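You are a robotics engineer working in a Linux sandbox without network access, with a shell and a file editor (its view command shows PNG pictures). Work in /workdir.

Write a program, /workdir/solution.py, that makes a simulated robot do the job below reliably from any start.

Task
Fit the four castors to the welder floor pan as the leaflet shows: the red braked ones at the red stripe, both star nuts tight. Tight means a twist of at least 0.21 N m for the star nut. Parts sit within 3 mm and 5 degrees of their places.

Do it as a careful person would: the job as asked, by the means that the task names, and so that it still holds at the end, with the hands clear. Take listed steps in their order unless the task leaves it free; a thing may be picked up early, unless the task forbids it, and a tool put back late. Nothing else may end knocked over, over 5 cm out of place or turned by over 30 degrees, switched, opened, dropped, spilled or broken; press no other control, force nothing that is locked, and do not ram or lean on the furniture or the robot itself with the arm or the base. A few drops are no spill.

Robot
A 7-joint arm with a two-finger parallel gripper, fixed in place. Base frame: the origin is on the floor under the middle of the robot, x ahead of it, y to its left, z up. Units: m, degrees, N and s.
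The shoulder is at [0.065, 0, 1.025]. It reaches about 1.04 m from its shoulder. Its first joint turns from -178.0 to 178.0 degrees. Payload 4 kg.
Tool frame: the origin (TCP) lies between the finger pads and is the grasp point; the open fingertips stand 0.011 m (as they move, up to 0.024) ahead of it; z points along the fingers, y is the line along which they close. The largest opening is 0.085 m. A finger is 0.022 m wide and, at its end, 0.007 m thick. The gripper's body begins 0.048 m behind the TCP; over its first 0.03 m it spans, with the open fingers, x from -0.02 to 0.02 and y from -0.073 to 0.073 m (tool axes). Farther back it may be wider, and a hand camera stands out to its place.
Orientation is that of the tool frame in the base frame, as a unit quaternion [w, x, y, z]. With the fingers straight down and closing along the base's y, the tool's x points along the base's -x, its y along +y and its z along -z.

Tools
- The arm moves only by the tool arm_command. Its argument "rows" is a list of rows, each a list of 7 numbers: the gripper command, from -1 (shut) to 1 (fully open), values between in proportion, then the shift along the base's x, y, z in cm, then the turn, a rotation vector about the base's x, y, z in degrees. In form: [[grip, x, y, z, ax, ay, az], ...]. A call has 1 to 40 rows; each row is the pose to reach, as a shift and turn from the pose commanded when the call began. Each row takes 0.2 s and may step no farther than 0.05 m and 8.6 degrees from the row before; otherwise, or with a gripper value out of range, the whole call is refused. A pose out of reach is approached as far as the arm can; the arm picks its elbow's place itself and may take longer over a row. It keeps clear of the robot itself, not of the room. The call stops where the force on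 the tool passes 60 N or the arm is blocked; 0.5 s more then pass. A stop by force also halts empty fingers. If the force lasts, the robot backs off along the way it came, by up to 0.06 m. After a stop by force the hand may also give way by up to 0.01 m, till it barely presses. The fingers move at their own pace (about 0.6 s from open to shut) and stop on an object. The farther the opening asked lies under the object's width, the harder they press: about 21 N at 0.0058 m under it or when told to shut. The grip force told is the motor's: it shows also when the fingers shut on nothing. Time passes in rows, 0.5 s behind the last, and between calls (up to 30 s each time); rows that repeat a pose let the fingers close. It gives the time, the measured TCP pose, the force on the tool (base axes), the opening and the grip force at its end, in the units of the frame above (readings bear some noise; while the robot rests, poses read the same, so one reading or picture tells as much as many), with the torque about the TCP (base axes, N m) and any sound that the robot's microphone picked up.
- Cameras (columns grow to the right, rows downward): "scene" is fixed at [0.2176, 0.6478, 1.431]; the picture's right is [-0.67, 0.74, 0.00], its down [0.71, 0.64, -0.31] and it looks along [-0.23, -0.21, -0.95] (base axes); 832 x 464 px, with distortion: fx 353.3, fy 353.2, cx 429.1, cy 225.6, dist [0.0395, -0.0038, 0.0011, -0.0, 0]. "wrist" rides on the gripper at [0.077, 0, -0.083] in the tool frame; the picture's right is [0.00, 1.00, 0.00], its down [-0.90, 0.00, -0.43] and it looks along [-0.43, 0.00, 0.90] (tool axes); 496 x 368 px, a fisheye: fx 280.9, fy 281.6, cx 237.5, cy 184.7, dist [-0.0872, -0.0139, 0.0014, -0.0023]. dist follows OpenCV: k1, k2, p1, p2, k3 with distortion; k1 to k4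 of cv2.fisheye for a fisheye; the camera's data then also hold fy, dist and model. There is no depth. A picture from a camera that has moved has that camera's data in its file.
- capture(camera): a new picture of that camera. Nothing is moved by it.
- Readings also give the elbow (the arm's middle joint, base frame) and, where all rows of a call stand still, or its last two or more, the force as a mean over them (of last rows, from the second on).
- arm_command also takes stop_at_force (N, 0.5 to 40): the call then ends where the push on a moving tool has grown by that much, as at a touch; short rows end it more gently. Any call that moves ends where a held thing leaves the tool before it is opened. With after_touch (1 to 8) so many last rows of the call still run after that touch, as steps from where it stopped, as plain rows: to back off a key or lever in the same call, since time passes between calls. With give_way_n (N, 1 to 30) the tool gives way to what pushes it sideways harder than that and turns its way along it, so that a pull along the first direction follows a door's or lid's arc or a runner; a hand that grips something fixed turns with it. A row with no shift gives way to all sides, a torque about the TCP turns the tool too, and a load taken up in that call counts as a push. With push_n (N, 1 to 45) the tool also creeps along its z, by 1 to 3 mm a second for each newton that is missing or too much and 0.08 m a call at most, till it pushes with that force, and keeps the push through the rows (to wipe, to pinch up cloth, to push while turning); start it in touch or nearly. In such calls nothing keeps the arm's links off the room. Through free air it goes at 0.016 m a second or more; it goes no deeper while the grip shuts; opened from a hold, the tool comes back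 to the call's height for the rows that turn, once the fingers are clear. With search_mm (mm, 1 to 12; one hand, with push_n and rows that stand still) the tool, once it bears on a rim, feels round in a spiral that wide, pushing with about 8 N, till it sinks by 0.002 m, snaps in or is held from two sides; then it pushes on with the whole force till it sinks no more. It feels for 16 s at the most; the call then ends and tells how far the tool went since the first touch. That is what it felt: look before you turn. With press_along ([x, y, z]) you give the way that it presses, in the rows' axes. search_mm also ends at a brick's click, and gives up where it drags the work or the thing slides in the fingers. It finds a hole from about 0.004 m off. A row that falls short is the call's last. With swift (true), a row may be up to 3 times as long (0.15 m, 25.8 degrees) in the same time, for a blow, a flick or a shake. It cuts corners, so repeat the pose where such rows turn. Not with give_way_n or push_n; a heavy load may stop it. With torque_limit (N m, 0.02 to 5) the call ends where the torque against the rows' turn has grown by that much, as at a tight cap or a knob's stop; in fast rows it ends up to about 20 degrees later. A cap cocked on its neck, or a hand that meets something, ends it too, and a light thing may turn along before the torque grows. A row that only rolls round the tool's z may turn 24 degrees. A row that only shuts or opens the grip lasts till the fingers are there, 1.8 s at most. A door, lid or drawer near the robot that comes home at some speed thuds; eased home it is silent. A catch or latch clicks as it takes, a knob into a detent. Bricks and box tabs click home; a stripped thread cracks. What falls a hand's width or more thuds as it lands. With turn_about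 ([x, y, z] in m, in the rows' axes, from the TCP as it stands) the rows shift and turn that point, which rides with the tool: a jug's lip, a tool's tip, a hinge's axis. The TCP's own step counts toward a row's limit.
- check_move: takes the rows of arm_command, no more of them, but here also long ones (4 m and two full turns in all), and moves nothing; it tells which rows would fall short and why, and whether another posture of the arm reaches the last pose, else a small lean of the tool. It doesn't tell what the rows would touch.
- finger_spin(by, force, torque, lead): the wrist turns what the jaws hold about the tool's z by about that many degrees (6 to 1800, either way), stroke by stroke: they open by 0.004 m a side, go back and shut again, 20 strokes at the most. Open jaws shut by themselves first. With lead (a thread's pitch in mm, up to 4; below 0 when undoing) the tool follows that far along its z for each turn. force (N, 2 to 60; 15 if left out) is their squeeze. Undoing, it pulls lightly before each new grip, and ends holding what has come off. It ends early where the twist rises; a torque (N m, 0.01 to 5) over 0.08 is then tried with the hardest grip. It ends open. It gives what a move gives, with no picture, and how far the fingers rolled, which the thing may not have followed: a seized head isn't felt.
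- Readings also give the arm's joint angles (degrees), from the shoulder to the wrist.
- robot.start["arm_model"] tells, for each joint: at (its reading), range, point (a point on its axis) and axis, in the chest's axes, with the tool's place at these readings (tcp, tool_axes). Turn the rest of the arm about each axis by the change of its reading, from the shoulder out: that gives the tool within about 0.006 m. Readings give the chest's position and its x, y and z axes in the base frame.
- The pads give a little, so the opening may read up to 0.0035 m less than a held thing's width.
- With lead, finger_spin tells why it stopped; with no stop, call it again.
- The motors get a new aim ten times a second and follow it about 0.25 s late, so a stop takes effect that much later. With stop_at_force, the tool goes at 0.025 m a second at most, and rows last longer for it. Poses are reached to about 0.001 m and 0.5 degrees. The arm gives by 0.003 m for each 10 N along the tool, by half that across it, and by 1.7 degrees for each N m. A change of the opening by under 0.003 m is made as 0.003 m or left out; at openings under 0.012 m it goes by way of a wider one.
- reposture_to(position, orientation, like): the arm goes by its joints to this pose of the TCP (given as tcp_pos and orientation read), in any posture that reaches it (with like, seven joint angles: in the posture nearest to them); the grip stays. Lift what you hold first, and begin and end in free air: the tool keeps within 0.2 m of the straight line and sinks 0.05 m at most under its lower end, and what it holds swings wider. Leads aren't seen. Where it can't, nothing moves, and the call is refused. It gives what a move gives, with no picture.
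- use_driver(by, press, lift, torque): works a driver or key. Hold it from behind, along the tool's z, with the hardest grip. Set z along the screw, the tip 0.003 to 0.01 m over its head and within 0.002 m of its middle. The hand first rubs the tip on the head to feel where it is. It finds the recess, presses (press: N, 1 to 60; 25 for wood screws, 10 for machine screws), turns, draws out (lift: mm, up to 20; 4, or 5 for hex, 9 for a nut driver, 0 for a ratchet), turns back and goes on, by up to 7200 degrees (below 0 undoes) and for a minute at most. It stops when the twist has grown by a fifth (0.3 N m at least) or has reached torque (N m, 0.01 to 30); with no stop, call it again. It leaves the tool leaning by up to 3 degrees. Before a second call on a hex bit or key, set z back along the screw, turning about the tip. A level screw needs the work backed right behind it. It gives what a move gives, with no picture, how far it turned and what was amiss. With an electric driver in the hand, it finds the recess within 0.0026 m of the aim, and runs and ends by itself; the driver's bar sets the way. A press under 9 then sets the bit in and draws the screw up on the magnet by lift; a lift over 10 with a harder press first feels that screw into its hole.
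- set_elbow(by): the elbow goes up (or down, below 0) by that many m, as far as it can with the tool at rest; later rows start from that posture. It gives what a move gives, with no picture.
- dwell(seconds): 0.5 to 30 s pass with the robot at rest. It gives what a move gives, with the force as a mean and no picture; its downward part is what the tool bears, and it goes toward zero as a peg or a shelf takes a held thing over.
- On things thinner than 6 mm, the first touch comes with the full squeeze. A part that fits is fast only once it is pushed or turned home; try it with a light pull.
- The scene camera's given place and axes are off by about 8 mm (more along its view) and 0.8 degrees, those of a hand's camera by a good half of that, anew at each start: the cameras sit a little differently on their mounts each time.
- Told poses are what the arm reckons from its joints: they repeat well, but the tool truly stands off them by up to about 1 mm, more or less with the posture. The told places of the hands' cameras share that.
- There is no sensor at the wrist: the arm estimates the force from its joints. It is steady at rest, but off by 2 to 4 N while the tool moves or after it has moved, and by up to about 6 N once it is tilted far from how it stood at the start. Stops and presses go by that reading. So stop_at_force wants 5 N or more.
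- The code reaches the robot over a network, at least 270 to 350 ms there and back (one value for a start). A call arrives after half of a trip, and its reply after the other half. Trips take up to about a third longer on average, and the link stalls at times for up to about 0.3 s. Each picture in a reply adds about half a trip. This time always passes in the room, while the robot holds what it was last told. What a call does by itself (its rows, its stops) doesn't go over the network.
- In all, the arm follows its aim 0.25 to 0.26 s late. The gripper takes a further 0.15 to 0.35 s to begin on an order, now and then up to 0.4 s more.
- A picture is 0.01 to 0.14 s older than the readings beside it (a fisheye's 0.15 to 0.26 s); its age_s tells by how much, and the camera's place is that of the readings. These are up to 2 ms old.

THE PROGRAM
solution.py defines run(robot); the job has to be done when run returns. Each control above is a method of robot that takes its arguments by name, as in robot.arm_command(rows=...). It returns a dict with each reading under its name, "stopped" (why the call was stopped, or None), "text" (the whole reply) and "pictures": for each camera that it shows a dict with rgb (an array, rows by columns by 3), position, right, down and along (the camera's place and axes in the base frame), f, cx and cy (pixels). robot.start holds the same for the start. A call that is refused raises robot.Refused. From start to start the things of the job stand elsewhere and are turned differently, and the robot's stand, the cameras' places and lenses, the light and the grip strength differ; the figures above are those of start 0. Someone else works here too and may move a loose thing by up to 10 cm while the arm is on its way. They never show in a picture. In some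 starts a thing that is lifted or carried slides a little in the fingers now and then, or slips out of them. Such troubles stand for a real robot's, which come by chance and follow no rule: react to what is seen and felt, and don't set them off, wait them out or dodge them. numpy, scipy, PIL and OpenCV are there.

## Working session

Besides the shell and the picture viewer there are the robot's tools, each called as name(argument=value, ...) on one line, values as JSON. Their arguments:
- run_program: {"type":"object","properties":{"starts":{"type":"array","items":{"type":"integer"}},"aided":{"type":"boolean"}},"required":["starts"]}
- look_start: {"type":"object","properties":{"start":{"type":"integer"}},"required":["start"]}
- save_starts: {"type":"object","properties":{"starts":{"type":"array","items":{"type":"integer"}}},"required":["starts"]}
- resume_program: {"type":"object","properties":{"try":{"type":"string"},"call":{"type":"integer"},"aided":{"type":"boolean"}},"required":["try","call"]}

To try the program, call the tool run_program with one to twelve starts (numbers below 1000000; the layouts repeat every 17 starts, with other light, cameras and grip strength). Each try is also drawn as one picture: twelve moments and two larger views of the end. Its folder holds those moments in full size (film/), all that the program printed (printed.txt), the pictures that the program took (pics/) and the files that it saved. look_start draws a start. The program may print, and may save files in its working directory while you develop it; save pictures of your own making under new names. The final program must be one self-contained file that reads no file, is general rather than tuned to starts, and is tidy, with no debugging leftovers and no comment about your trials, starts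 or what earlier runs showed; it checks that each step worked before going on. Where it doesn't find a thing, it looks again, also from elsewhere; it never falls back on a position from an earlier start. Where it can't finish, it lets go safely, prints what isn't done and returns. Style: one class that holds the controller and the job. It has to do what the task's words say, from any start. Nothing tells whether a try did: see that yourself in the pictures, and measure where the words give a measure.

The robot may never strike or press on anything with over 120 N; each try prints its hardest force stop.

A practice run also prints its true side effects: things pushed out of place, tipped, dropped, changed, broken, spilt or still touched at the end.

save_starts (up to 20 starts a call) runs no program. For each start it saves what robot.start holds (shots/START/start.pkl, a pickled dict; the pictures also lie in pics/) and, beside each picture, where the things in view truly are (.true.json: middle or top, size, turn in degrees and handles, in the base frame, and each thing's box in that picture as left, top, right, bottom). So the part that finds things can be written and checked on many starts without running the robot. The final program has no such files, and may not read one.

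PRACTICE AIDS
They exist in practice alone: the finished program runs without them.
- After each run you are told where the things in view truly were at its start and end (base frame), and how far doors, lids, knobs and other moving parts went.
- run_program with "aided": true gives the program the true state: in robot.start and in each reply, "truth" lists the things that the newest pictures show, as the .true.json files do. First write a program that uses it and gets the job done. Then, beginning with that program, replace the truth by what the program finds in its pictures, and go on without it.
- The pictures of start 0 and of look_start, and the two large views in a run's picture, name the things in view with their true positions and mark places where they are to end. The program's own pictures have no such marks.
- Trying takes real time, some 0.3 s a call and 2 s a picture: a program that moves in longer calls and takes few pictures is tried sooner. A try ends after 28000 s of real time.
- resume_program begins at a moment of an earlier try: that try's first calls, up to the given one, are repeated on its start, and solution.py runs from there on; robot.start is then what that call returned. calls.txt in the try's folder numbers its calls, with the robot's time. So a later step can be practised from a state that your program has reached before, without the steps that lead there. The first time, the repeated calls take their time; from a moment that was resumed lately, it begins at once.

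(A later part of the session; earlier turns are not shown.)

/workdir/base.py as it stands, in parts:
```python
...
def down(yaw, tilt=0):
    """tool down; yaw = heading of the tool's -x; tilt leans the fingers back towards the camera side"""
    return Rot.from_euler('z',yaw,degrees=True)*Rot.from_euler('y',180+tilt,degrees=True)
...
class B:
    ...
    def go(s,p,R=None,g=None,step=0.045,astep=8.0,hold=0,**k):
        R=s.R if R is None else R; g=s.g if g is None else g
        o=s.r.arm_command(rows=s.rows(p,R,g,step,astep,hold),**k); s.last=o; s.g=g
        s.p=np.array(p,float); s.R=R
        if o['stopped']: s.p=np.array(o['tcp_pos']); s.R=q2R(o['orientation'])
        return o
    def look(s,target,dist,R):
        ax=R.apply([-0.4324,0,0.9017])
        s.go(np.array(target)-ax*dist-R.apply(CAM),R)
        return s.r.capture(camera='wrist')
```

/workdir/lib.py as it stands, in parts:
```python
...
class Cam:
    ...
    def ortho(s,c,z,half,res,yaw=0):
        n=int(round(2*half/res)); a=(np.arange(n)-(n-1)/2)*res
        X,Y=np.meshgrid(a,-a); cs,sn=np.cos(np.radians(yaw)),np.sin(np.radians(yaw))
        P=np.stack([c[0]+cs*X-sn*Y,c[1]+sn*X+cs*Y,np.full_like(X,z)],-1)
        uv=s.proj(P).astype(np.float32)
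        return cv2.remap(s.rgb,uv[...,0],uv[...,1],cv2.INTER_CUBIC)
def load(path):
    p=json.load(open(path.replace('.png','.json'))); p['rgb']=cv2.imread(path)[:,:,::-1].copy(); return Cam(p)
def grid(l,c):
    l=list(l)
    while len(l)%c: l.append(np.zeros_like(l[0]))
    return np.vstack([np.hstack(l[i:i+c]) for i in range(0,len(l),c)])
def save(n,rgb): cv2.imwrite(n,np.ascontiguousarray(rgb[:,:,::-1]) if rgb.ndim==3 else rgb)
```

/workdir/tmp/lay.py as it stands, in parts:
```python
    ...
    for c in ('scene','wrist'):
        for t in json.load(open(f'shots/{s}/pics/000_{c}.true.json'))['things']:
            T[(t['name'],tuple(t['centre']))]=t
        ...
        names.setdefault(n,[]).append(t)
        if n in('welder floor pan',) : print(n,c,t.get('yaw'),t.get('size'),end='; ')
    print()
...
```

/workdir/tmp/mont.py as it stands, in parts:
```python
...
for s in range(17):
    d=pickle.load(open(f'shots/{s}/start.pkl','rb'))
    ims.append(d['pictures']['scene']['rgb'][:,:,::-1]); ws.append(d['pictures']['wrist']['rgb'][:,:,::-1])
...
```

View /workdir/tmp/a.png

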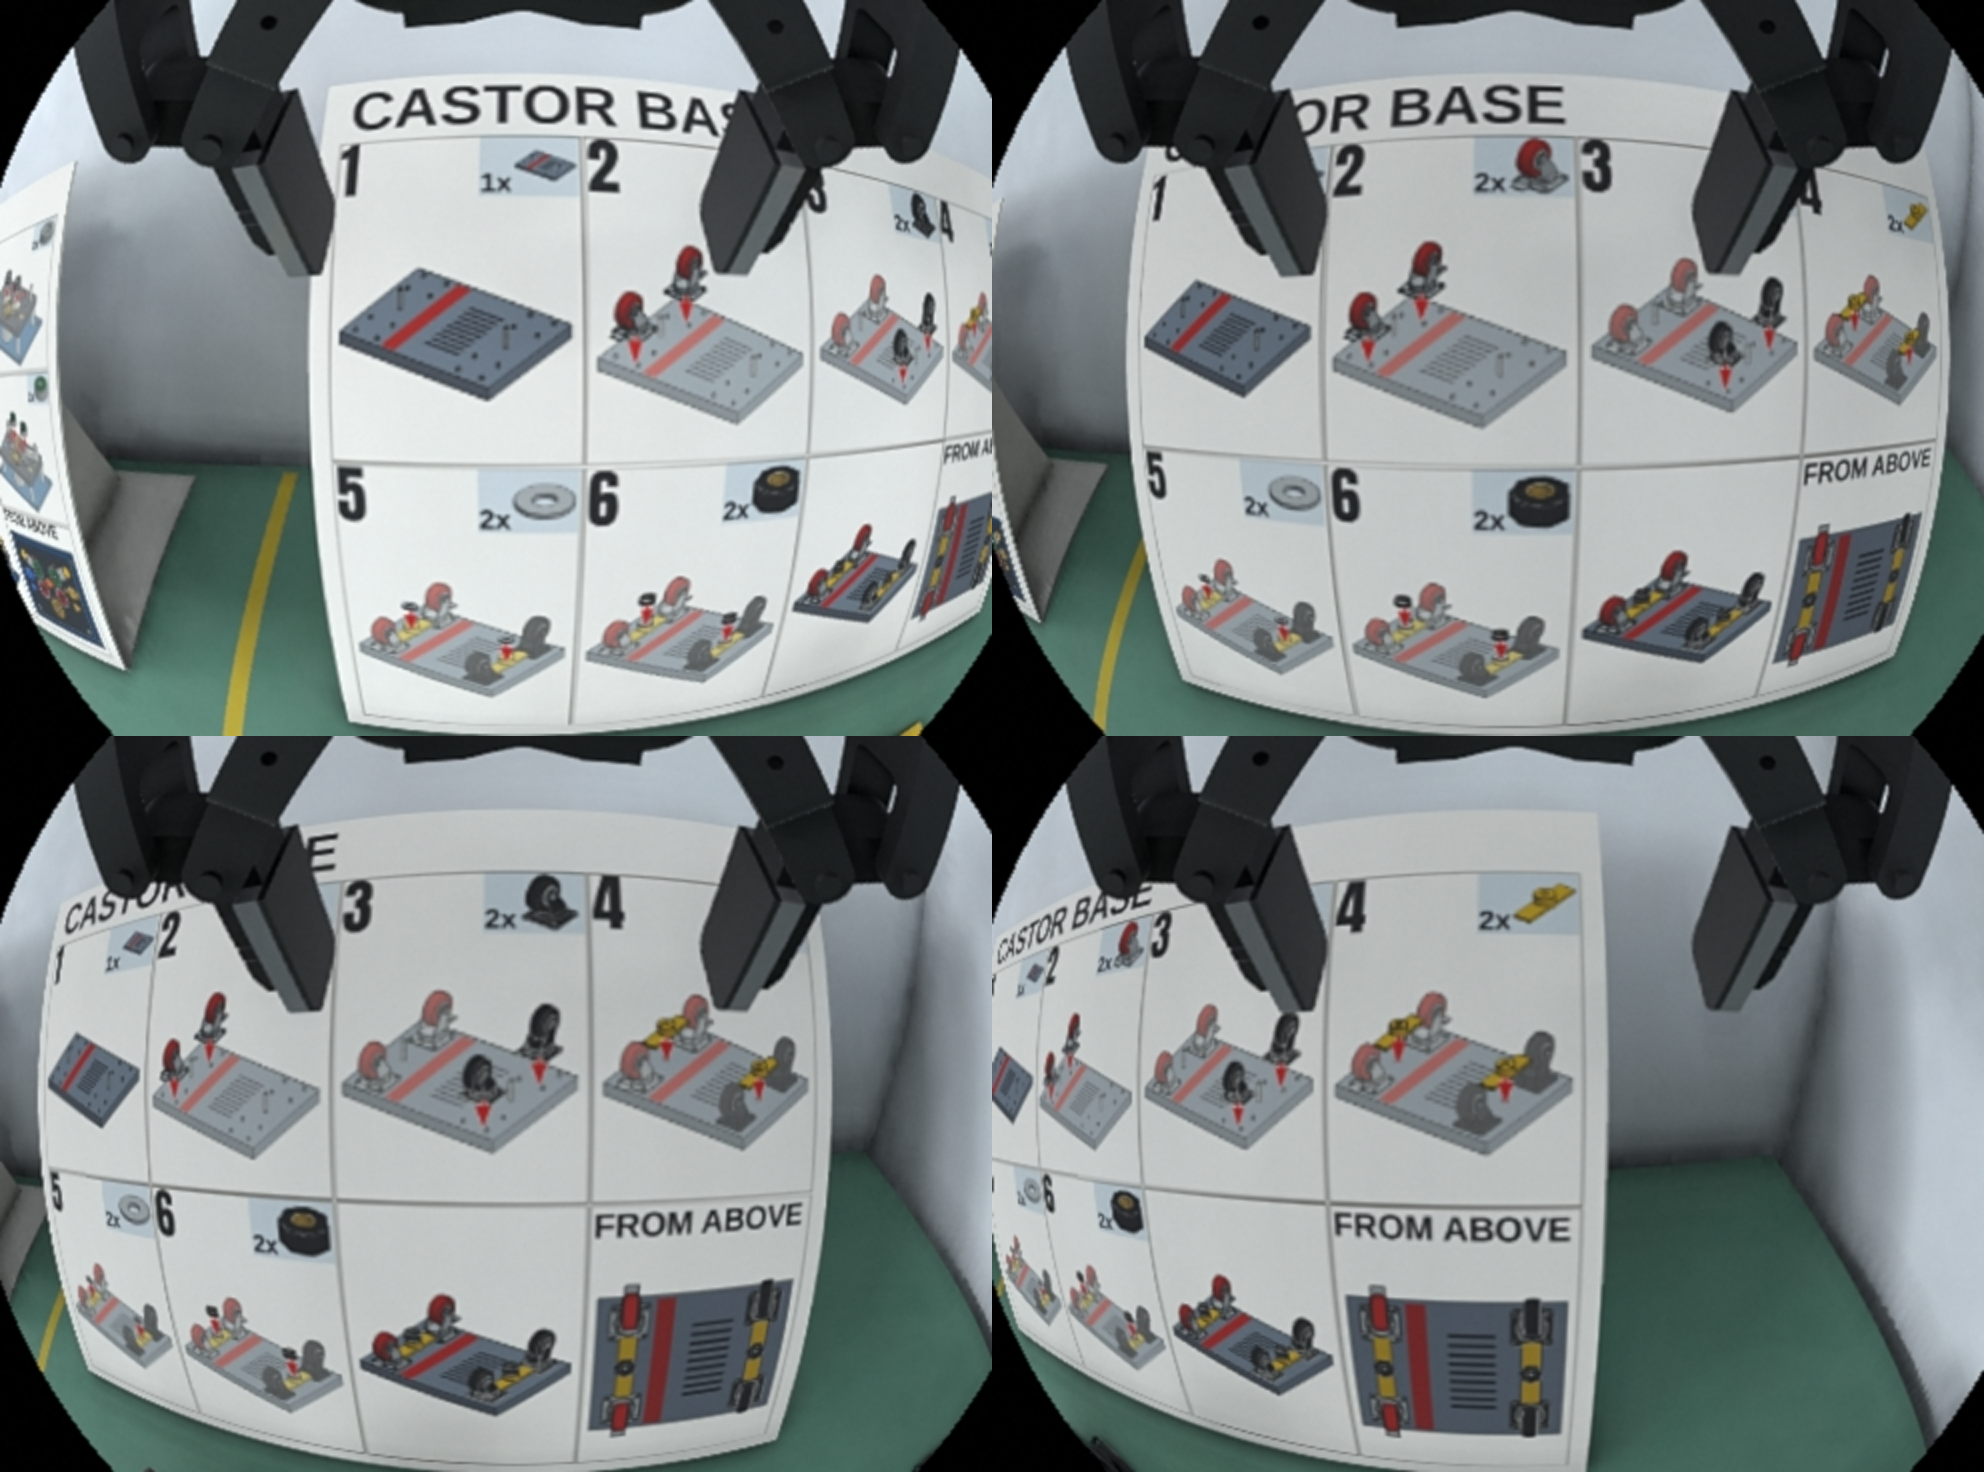

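View /workdir/tmp/b.png

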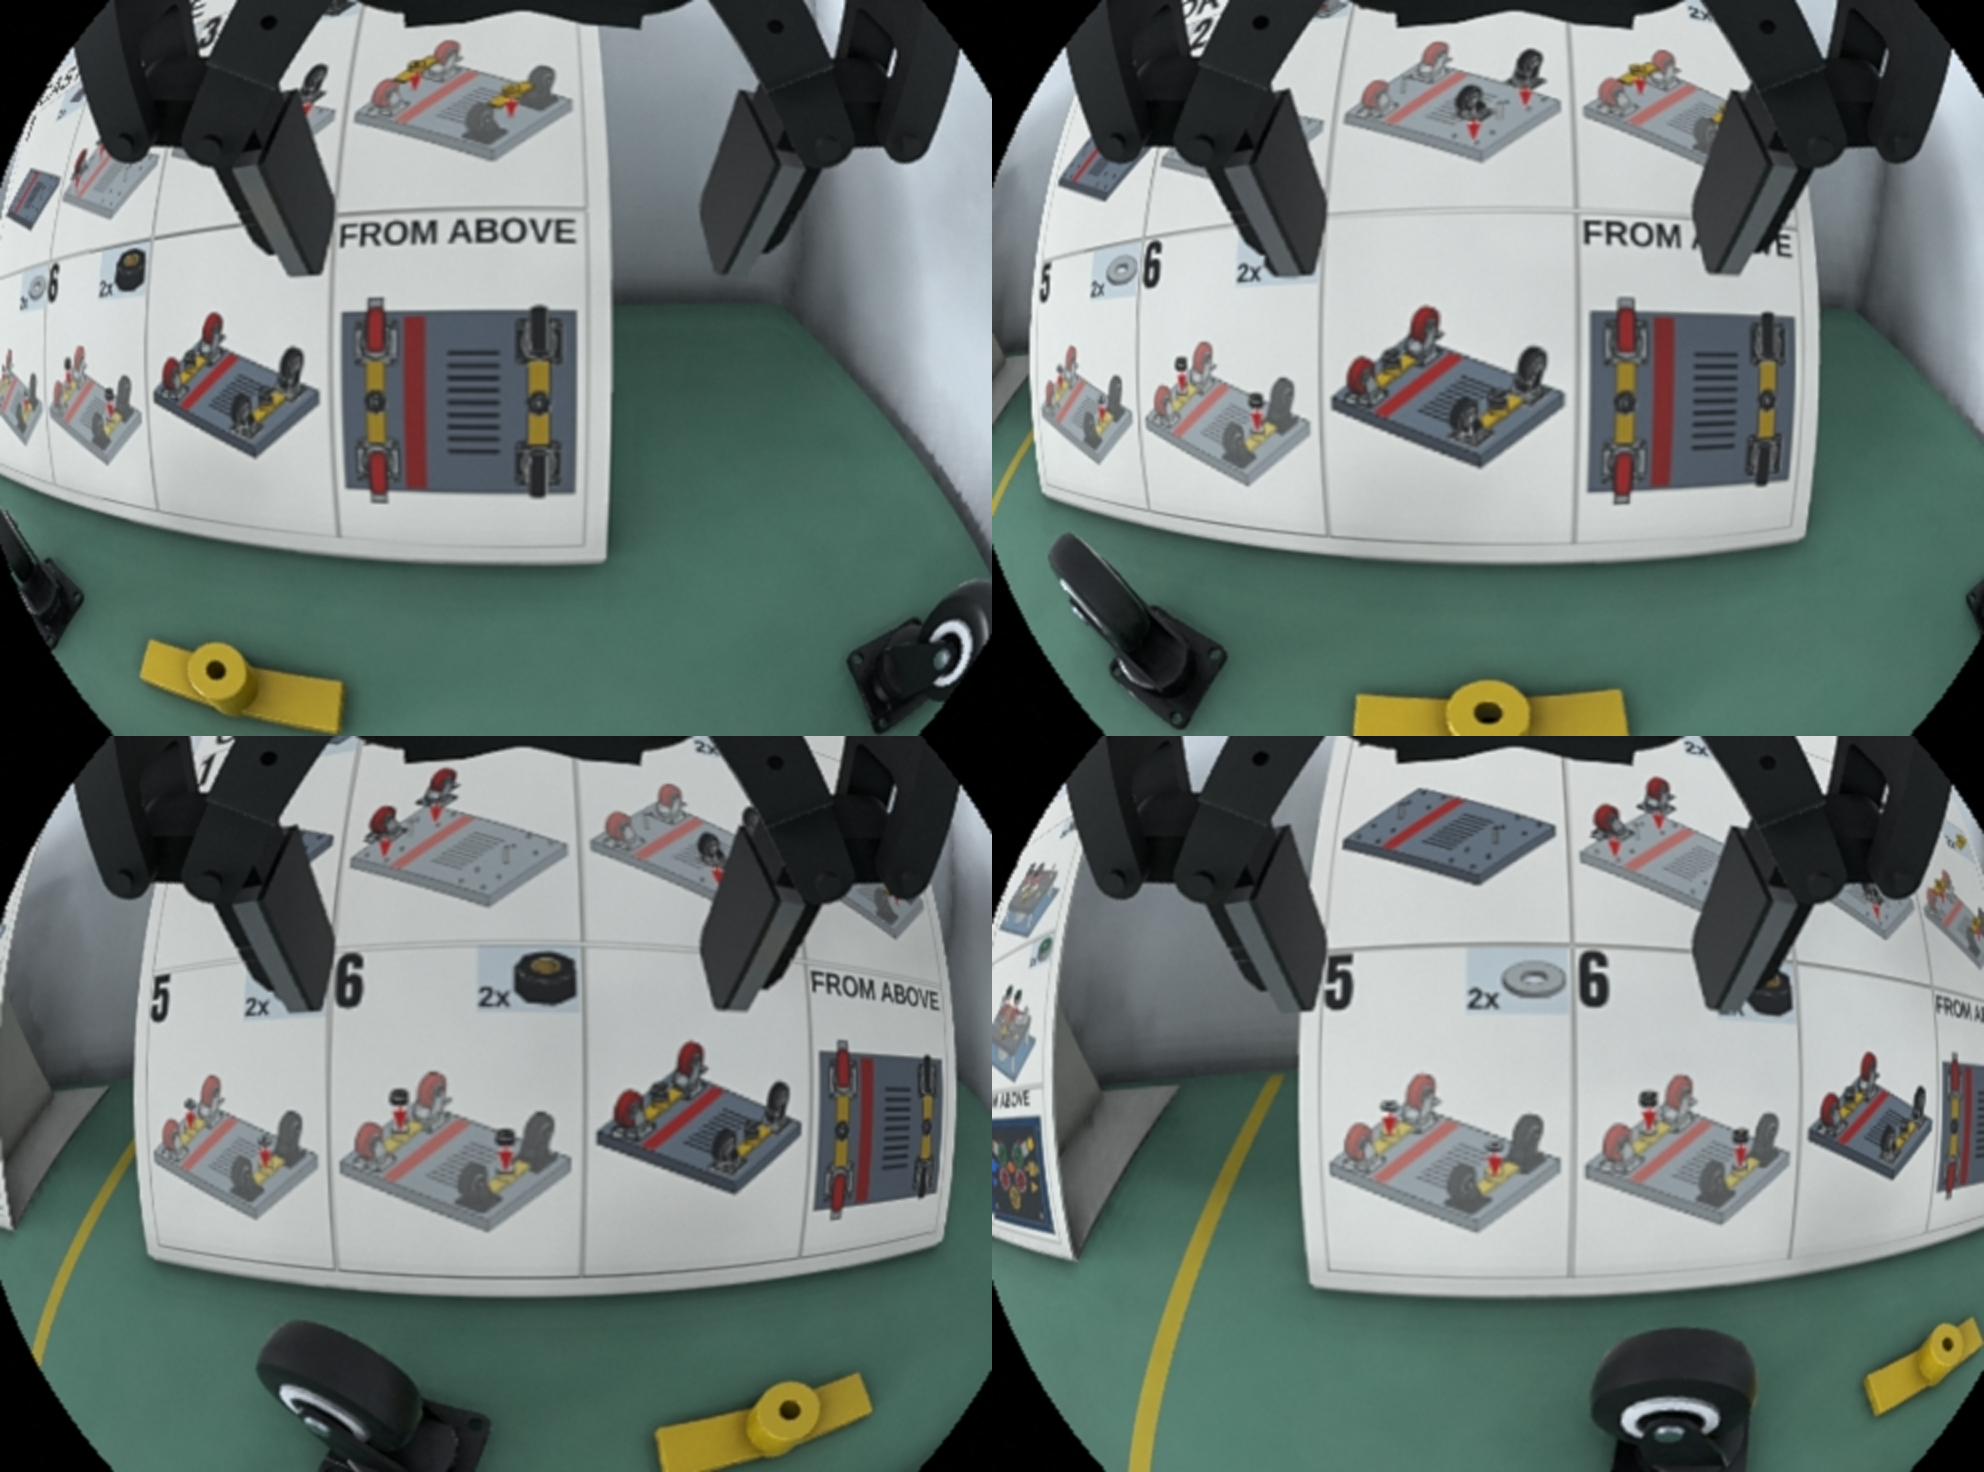

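View /workdir/tmp/c.png

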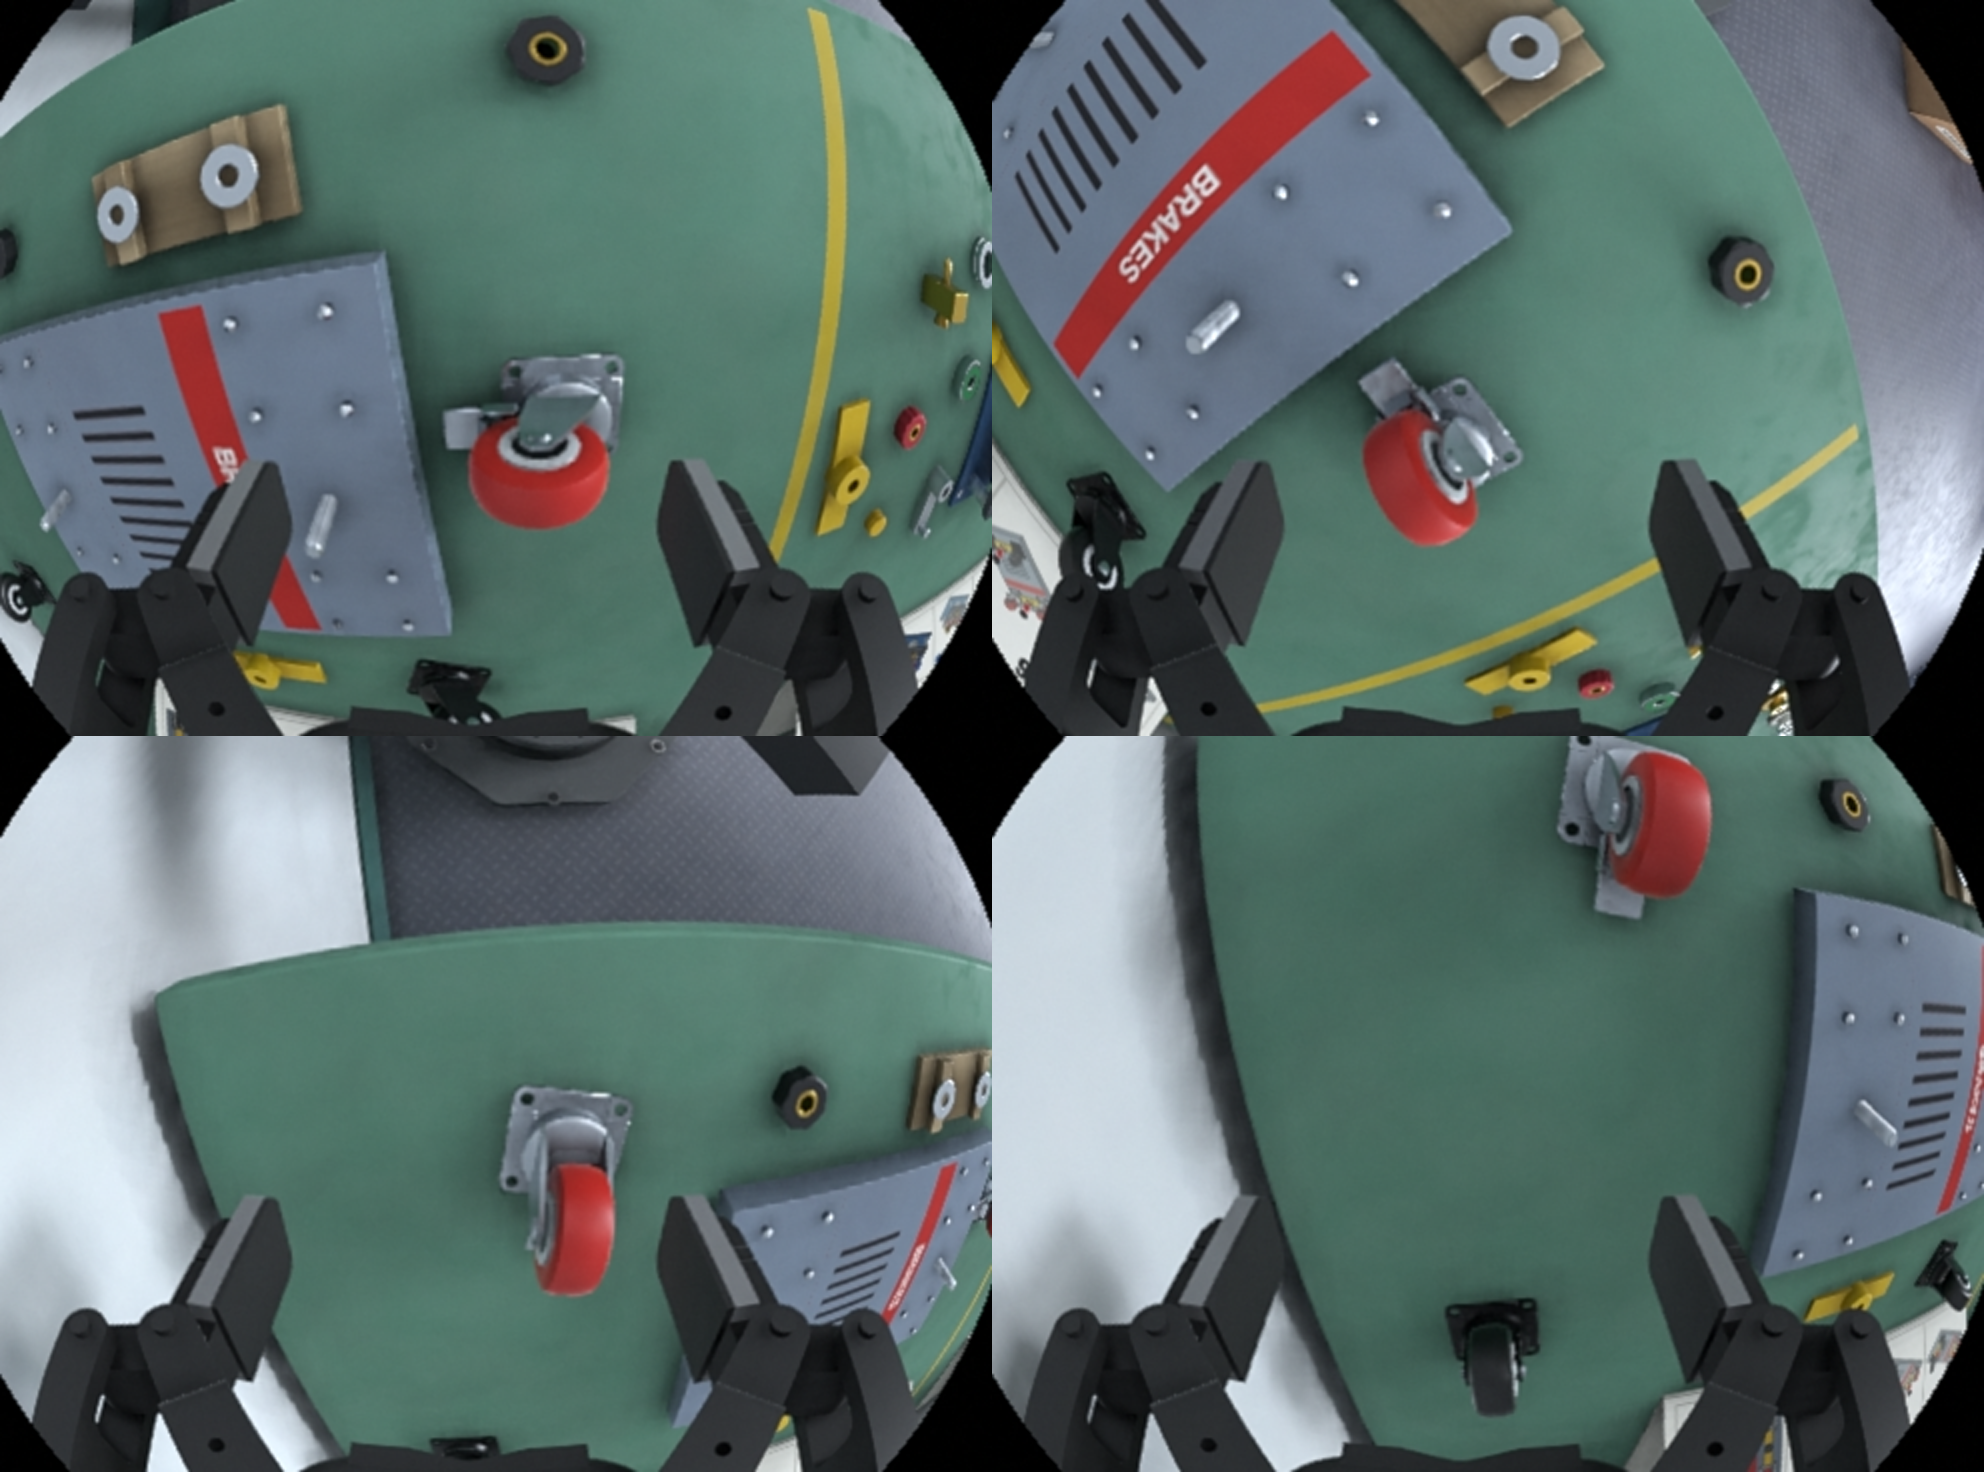

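View /workdir/tmp/d.png

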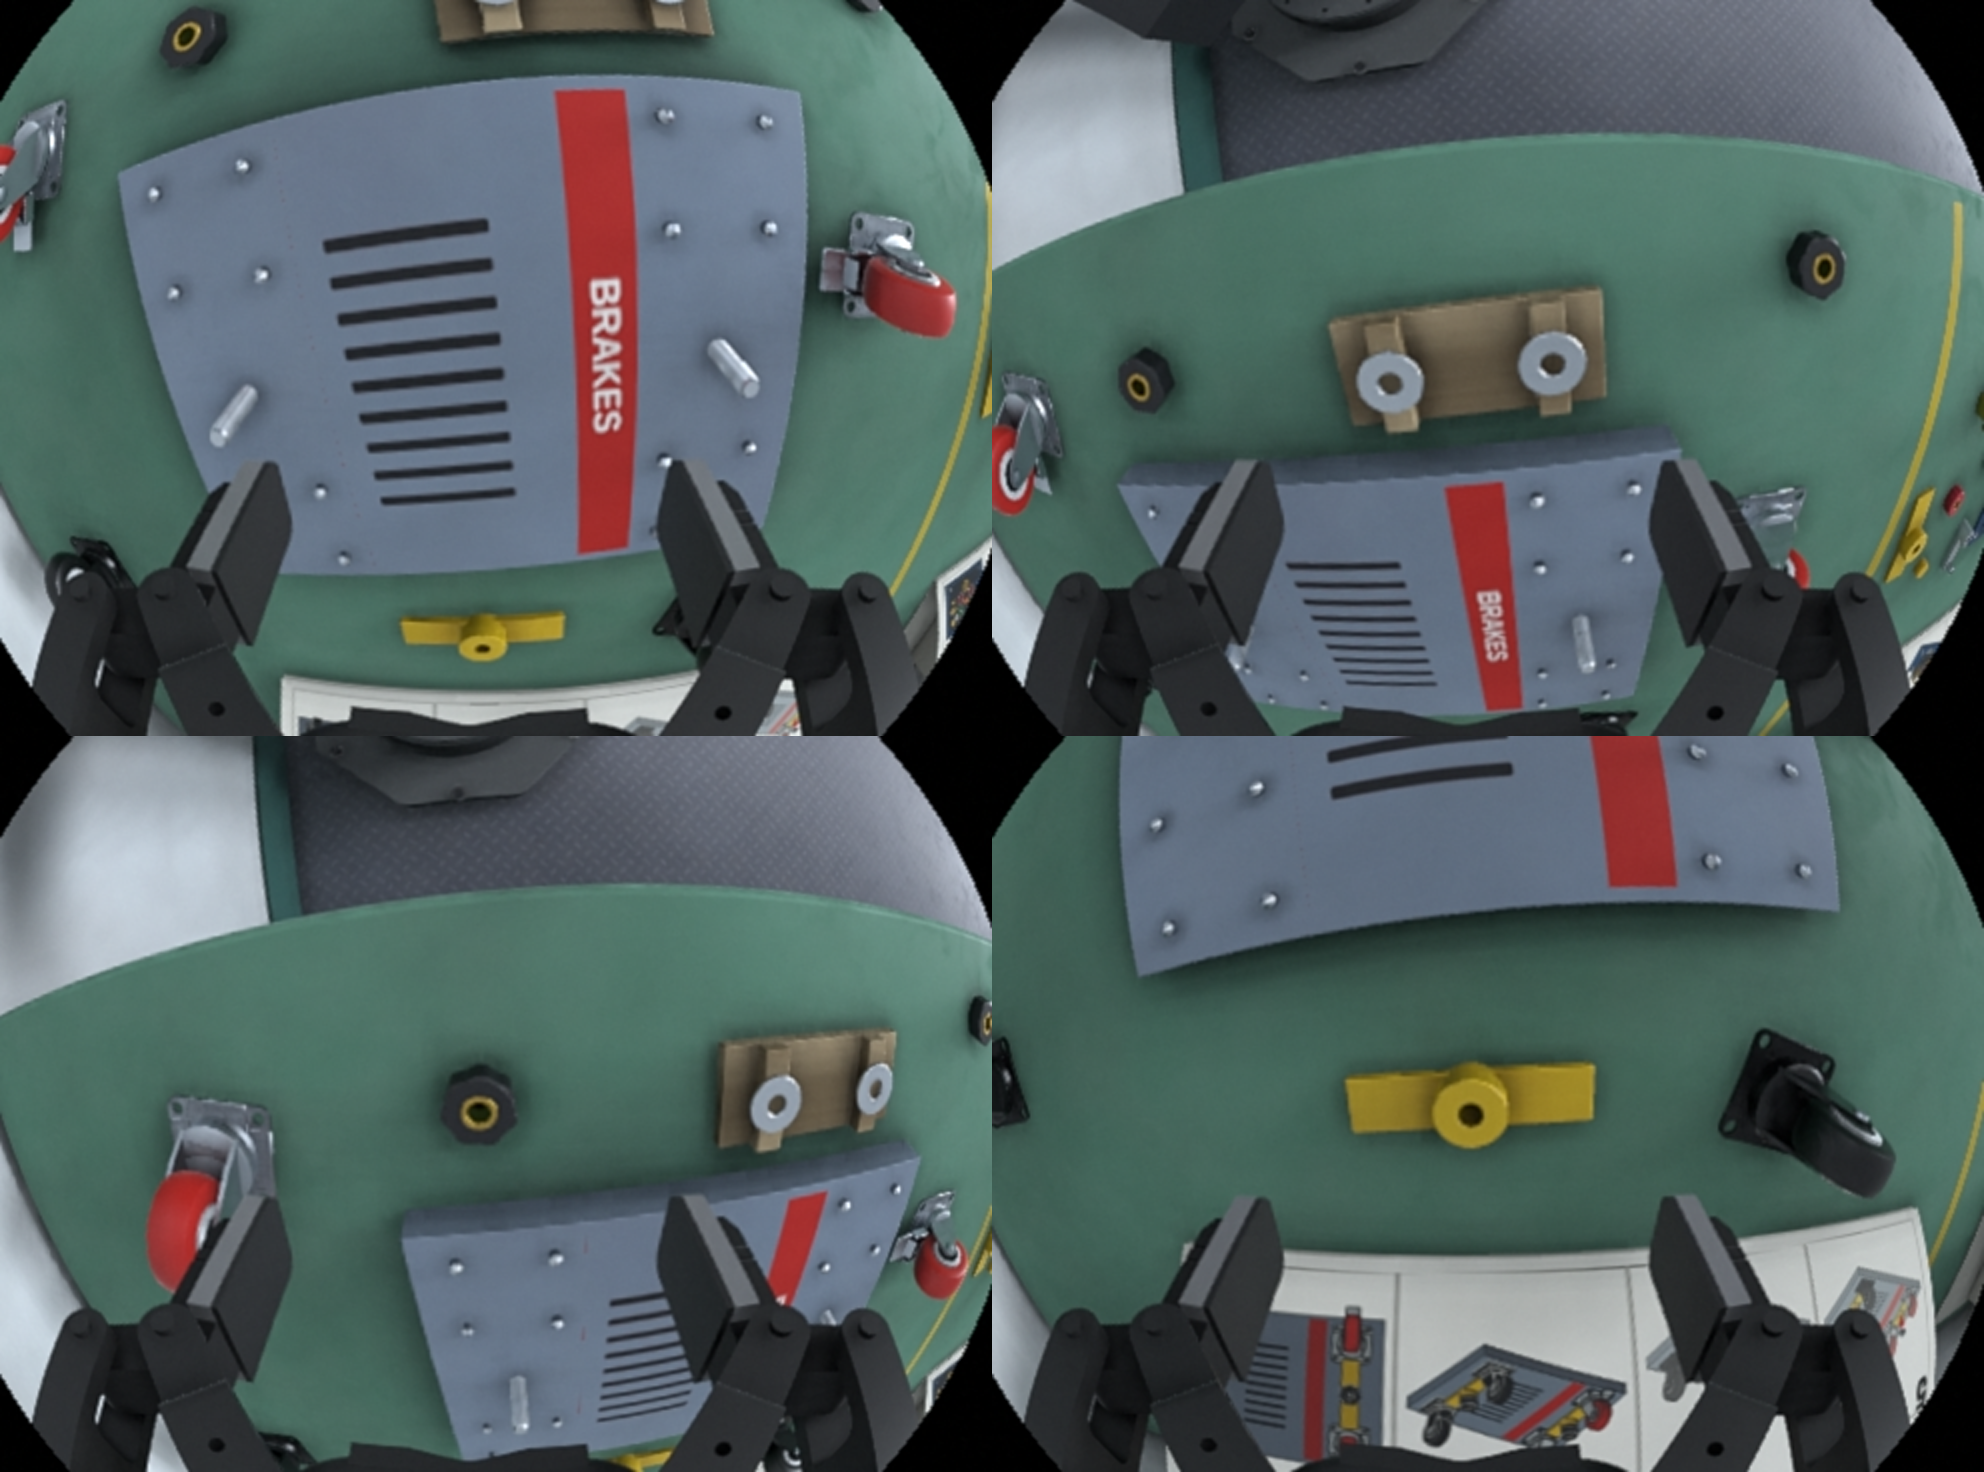

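```bash
cd /workdir; cat > tmp/lay2.py <<'E'
import sys; sys.path.insert(0,'.')
from lib import *
tiles=[]
for s in range(17):
    T={}
    for c in ('scene','wrist'):
        for t in json.load(open(f'shots/{s}/pics/000_{c}.true.json'))['things']:
            T[(t['name'],tuple(t['centre']))]=t
    d=pickle.load(open(f'shots/{s}/start.pkl','rb'))
    r=lambda p: round(float(np.hypot(p[0]-.065,p[1])),3)
    pan=[t for t in T.values() if t['name']=='welder floor pan'][0]
    a=np.radians(pan['yaw']); u=np.array([np.cos(a),np.sin(a)]); v=np.array([-u[1],u[0]]); c=np.array(pan['centre'][:2])
    print(s,d['chest position'],'studs',[r(c+k*.095*u) for k in(-1,1)],'seats',[r(c+k*.095*u+j*.065*v) for k in(-1,1) for j in(-1,1)],
      [(t['name'][:5],r(t['centre']),int((t['yaw']-np.degrees(np.arctan2(t['centre'][1],t['centre'][0]-.065))+180)%360-180)) for t in T.values() if t['name'] in('braked castor','plain castor','clamp bar') and r(t['centre'])>.69])
    cam=load(f'shots/{s}/pics/000_scene.png')
    im=cam.ortho((.38,.5),.735,.5,.0025,-45).copy()
    def px(p):
        q=np.array(p[:2])-(.38,.5); k=np.sqrt(.5); return (int(200+(q[0]*k-q[1]*k)/.0025),int(200-(q[0]*k+q[1]*k)/.0025))
    cv2.circle(im,px((.065,0)),int(.73/.0025),(255,0,255),1); cv2.putText(im,str(s),(5,20),0,.7,(255,255,0),2)
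    tiles.append(im[60:330])
save('tmp/a.png',grid(tiles,4))
E
python3 tmp/lay2.py
```

```text
0 [-0.0001, 0.0001, 1.0249] studs [0.669, 0.622] seats [0.609, 0.729, 0.557, 0.686] [('brake', 0.692, 21), ('plain', 0.729, 139)]
1 [0.0002, 0.0, 1.0248] studs [0.613, 0.538] seats [0.559, 0.669, 0.476, 0.602] [('clamp', 0.715, -29), ('plain', 0.762, 159)]
2 [-0.0001, 0.0, 1.025] studs [0.566, 0.518] seats [0.507, 0.626, 0.453, 0.583] [('clamp', 0.745, 54), ('plain', 0.744, 49), ('clamp', 0.696, 167)]
3 [-0.0001, 0.0, 1.0246] studs [0.767, 0.663] seats [0.718, 0.818, 0.606, 0.722] [('brake', 0.71, 144), ('plain', 0.808, 96)]
4 [-0.0, -0.0, 1.0249] studs [0.592, 0.561] seats [0.531, 0.654, 0.496, 0.626] []
5 [0.0, -0.0, 1.0249] studs [0.557, 0.686] seats [0.506, 0.61, 0.645, 0.73] [('clamp', 0.809, -124), ('plain', 0.703, -29)]
6 [-0.0, -0.0, 1.0249] studs [0.545, 0.597] seats [0.61, 0.481, 0.657, 0.539] [('plain', 0.801, 24)]
7 [-0.0, -0.0001, 1.0249] studs [0.669, 0.638] seats [0.608, 0.731, 0.573, 0.703] [('plain', 0.745, -155)]
8 [-0.0001, -0.0, 1.0249] studs [0.619, 0.597] seats [0.557, 0.682, 0.532, 0.662] [('plain', 0.715, -97)]
9 [-0.0, 0.0001, 1.0249] studs [0.748, 0.673] seats [0.692, 0.805, 0.611, 0.736] [('brake', 0.719, 58), ('plain', 0.824, -131), ('plain', 0.757, 11)]
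10 [-0.0002, 0.0, 1.0248] studs [0.639, 0.6] seats [0.578, 0.7, 0.536, 0.665] [('plain', 0.81, 30)]
11 [-0.0001, -0.0001, 1.0249] studs [0.684, 0.513] seats [0.711, 0.663, 0.548, 0.484] [('plain', 0.759, 101), ('plain', 0.718, -20)]
12 [0.0, -0.0, 1.0248] studs [0.528, 0.523] seats [0.464, 0.591, 0.458, 0.587] []
13 [0.0001, -0.0, 1.0247] studs [0.683, 0.628] seats [0.625, 0.743, 0.564, 0.693] [('plain', 0.737, -99), ('plain', 0.788, -62)]
14 [-0.0001, 0.0001, 1.0246] studs [0.433, 0.617] seats [0.418, 0.456, 0.607, 0.633] [('clamp', 0.711, -22)]
15 [0.0, -0.0001, 1.0248] studs [0.642, 0.586] seats [0.584, 0.701, 0.521, 0.65] [('brake', 0.784, 73), ('plain', 0.845, 65)]
16 [-0.0001, -0.0002, 1.0248] studs [0.469, 0.656] seats [0.46, 0.487, 0.65, 0.669] [('plain', 0.757, 153)]
```

View /workdir/tmp/a.png

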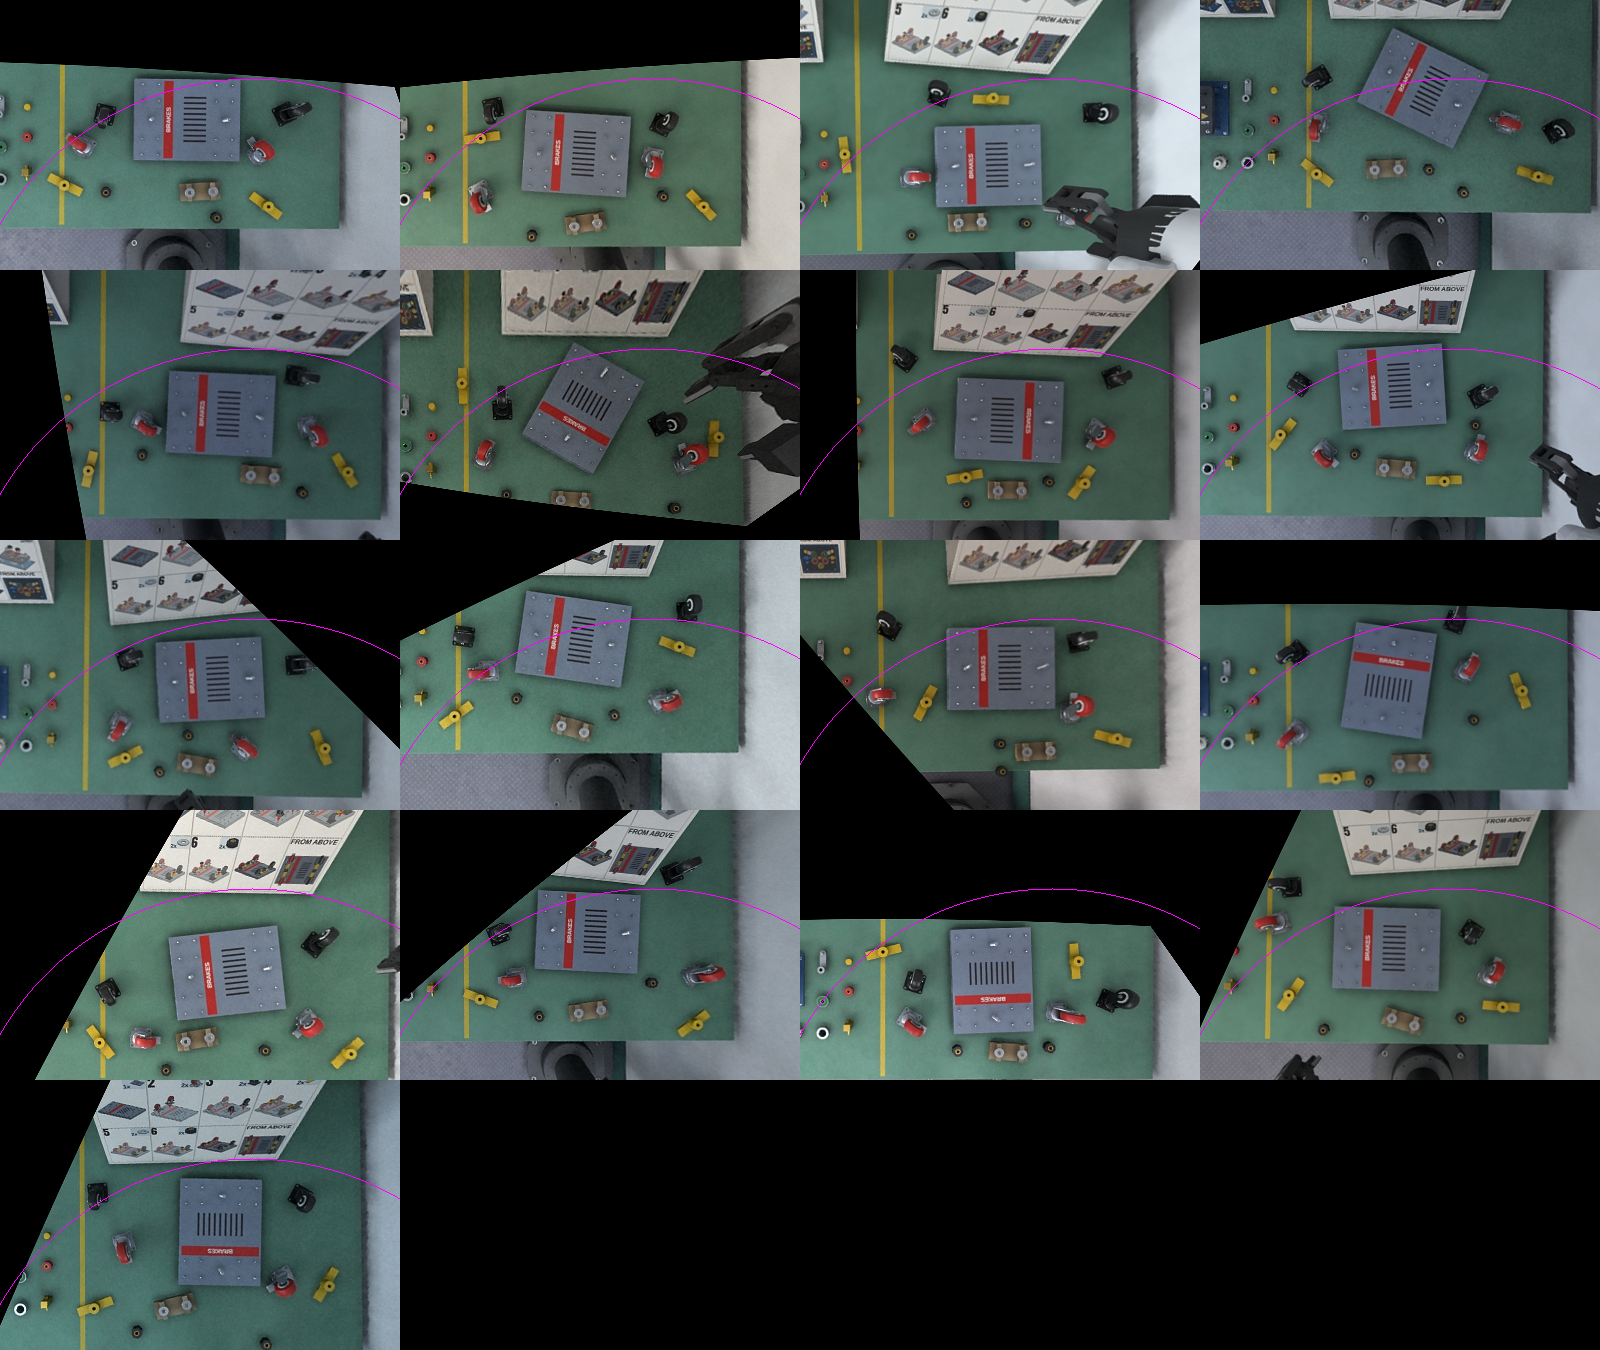

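save_starts(starts=[26,20])

```text
shots/26: start.pkl, pics/000_scene.true.json, pics/000_wrist.true.json
shots/20: start.pkl, pics/000_scene.true.json, pics/000_wrist.true.json
```

```bash
cd /workdir; python3 -c "
import json,pickle
for s in (9,26,3,20):
    print(s,[(t['name'][:8],t['centre'][:2],t.get('yaw')) for t in json.load(open(f'shots/{s}/pics/000_scene.true.json'))['things'] if 'yaw' in t][:8])
    d=pickle.load(open(f'shots/{s}/start.pkl','rb')); print(d['tcp_pos'],d['pictures']['scene']['position'],d['pictures']['scene']['f'],{k:v for k,v in d['pictures']['wrist'].items() if k in('f','fy','cx','cy','dist')})
"
cat base.py > solution.py; cat >> solution.py <<'E'
def run(robot):
    b=B(robot)
    # pan, calibration views
    c=np.array([0.379,0.41,0.746])
    b.go([0.379,0.41,0.98],down(0))
    for y,t,d in ((20,0,.25),(-25,0,.22),(-70,15,.25),(-115,0,.22),(-160,-10,.25),(-205,0,.22),(-250,20,.22),(-130,25,.25),(-130,25,.16)):
        b.look(c,d,down(y,t)); print(y,t,b.last['tcp_pos'],b.p,b.last['joint angles'])
    T={(t['name'],tuple(t['centre'])):t for t in robot.start['truth']}
    for name in ('braked castor','plain castor','clamp bar','star nut','wide washer'):
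        l=[t for t in T.values() if t['name']==name]; t=min(l,key=lambda t:np.hypot(t['centre'][0]-.065,t['centre'][1])*(1 if name in('plain castor',) else -1)); print(t)
        c=np.array(t['centre']); az=np.degrees(np.arctan2(c[1],c[0]-.065))
        y0=(t['yaw']-az)%90+az-360
        if y0<az-350: ys=[y0+20,y0+90,y0+180,y0+270]
        else: ys=[y0+90*k for k in range(4)]
        b.go([b.p[0],b.p[1],.92]); b.go([c[0],c[1],.92],down(az-180))
        b.look(c,.19 if 'castor' in name else .14,down(az-180,25.6))
        b.go([c[0],c[1],.85],down(ys[1]))
        for y in (ys[1],ys[0],ys[1],ys[2],ys[3],ys[2]):
            b.go([c[0],c[1],.825 if 'castor' in name else .775],down(y)); robot.capture(camera='wrist'); print(y,b.last['tcp_pos'],b.p,b.last['joint angles'])
    print(b.last['text'])
    b.go([0.3,0.5,0.95],down(-30,0)); robot.capture(camera='scene')
    for g in (0.2,-0.4,-1):
        b.go(b.p,g=g,hold=4);robot.capture(camera='wrist'); print(b.last['opening'])
    print(robot.check_move(rows=[[1,30,30,-20,0,0,0]]))
E
```

```text
9 [('welder f', [0.415, 0.612], -53.0), ('braked c', [0.46, 0.349], -17.0), ('braked c', [0.211, 0.704], 137.0), ('clamp ba', [0.078, 0.683], 81.0), ('wide was', [0.245, 0.483], -61.0), ('plain ca', [0.226, 0.808], -53.0), ('plain ca', [0.666, 0.46], 49.0), ('clamp ba', [0.587, 0.416], 25.0)]
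[-0.0442, 0.4577, 1.0329] [0.3983 0.6454 1.4318] 265.6 {'f': 280.9, 'cx': 237.5, 'cy': 184.7, 'fy': 281.6, 'dist': array([-0.0872, -0.0139,  0.0014, -0.0023])}
26 [('welder f', [0.415, 0.612], -53.0), ('braked c', [0.46, 0.349], -17.0), ('braked c', [0.211, 0.704], 137.0), ('clamp ba', [0.078, 0.683], 81.0), ('wide was', [0.245, 0.483], -61.0), ('plain ca', [0.226, 0.808], -53.0), ('plain ca', [0.666, 0.46], 49.0), ('clamp ba', [0.587, 0.416], 25.0)]
[0.412, 0.204, 1.0105] [0.2221 0.498  1.431 ] 286.2 {'f': 280.9, 'cx': 237.5, 'cy': 184.7, 'fy': 281.6, 'dist': array([-0.0872, -0.0139,  0.0014, -0.0023])}
3 [('welder f', [0.5, 0.562], -71.0), ('braked c', [0.59, 0.35], 117.0), ('braked c', [0.259, 0.683], -141.0), ('clamp ba', [0.167, 0.596], 7.0), ('wide was', [0.276, 0.502], -42.0), ('plain ca', [0.339, 0.76], 167.0), ('plain ca', [0.66, 0.253], 76.0), ('clamp ba', [0.547, 0.211], 27.0)]
[0.0764, 0.4534, 1.038] [0.4006 0.6494 1.4306] 253.7 {'f': 280.9, 'cx': 237.5, 'cy': 184.7, 'fy': 281.6, 'dist': array([-0.0872, -0.0139,  0.0014, -0.0023])}
20 [('welder f', [0.5, 0.562], -71.0), ('braked c', [0.59, 0.35], 117.0), ('braked c', [0.259, 0.683], -141.0), ('clamp ba', [0.167, 0.596], 7.0), ('wide was', [0.276, 0.502], -42.0), ('plain ca', [0.339, 0.76], 167.0), ('plain ca', [0.66, 0.253], 76.0), ('clamp ba', [0.547, 0.211], 27.0)]
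[0.0087, 0.4599, 1.0345] [0.0515 0.6464 1.4313] 388.4 {'f': 280.9, 'cx': 237.5, 'cy': 184.7, 'fy': 281.6, 'dist': array([-0.0872, -0.0139,  0.0014, -0.0023])}
```

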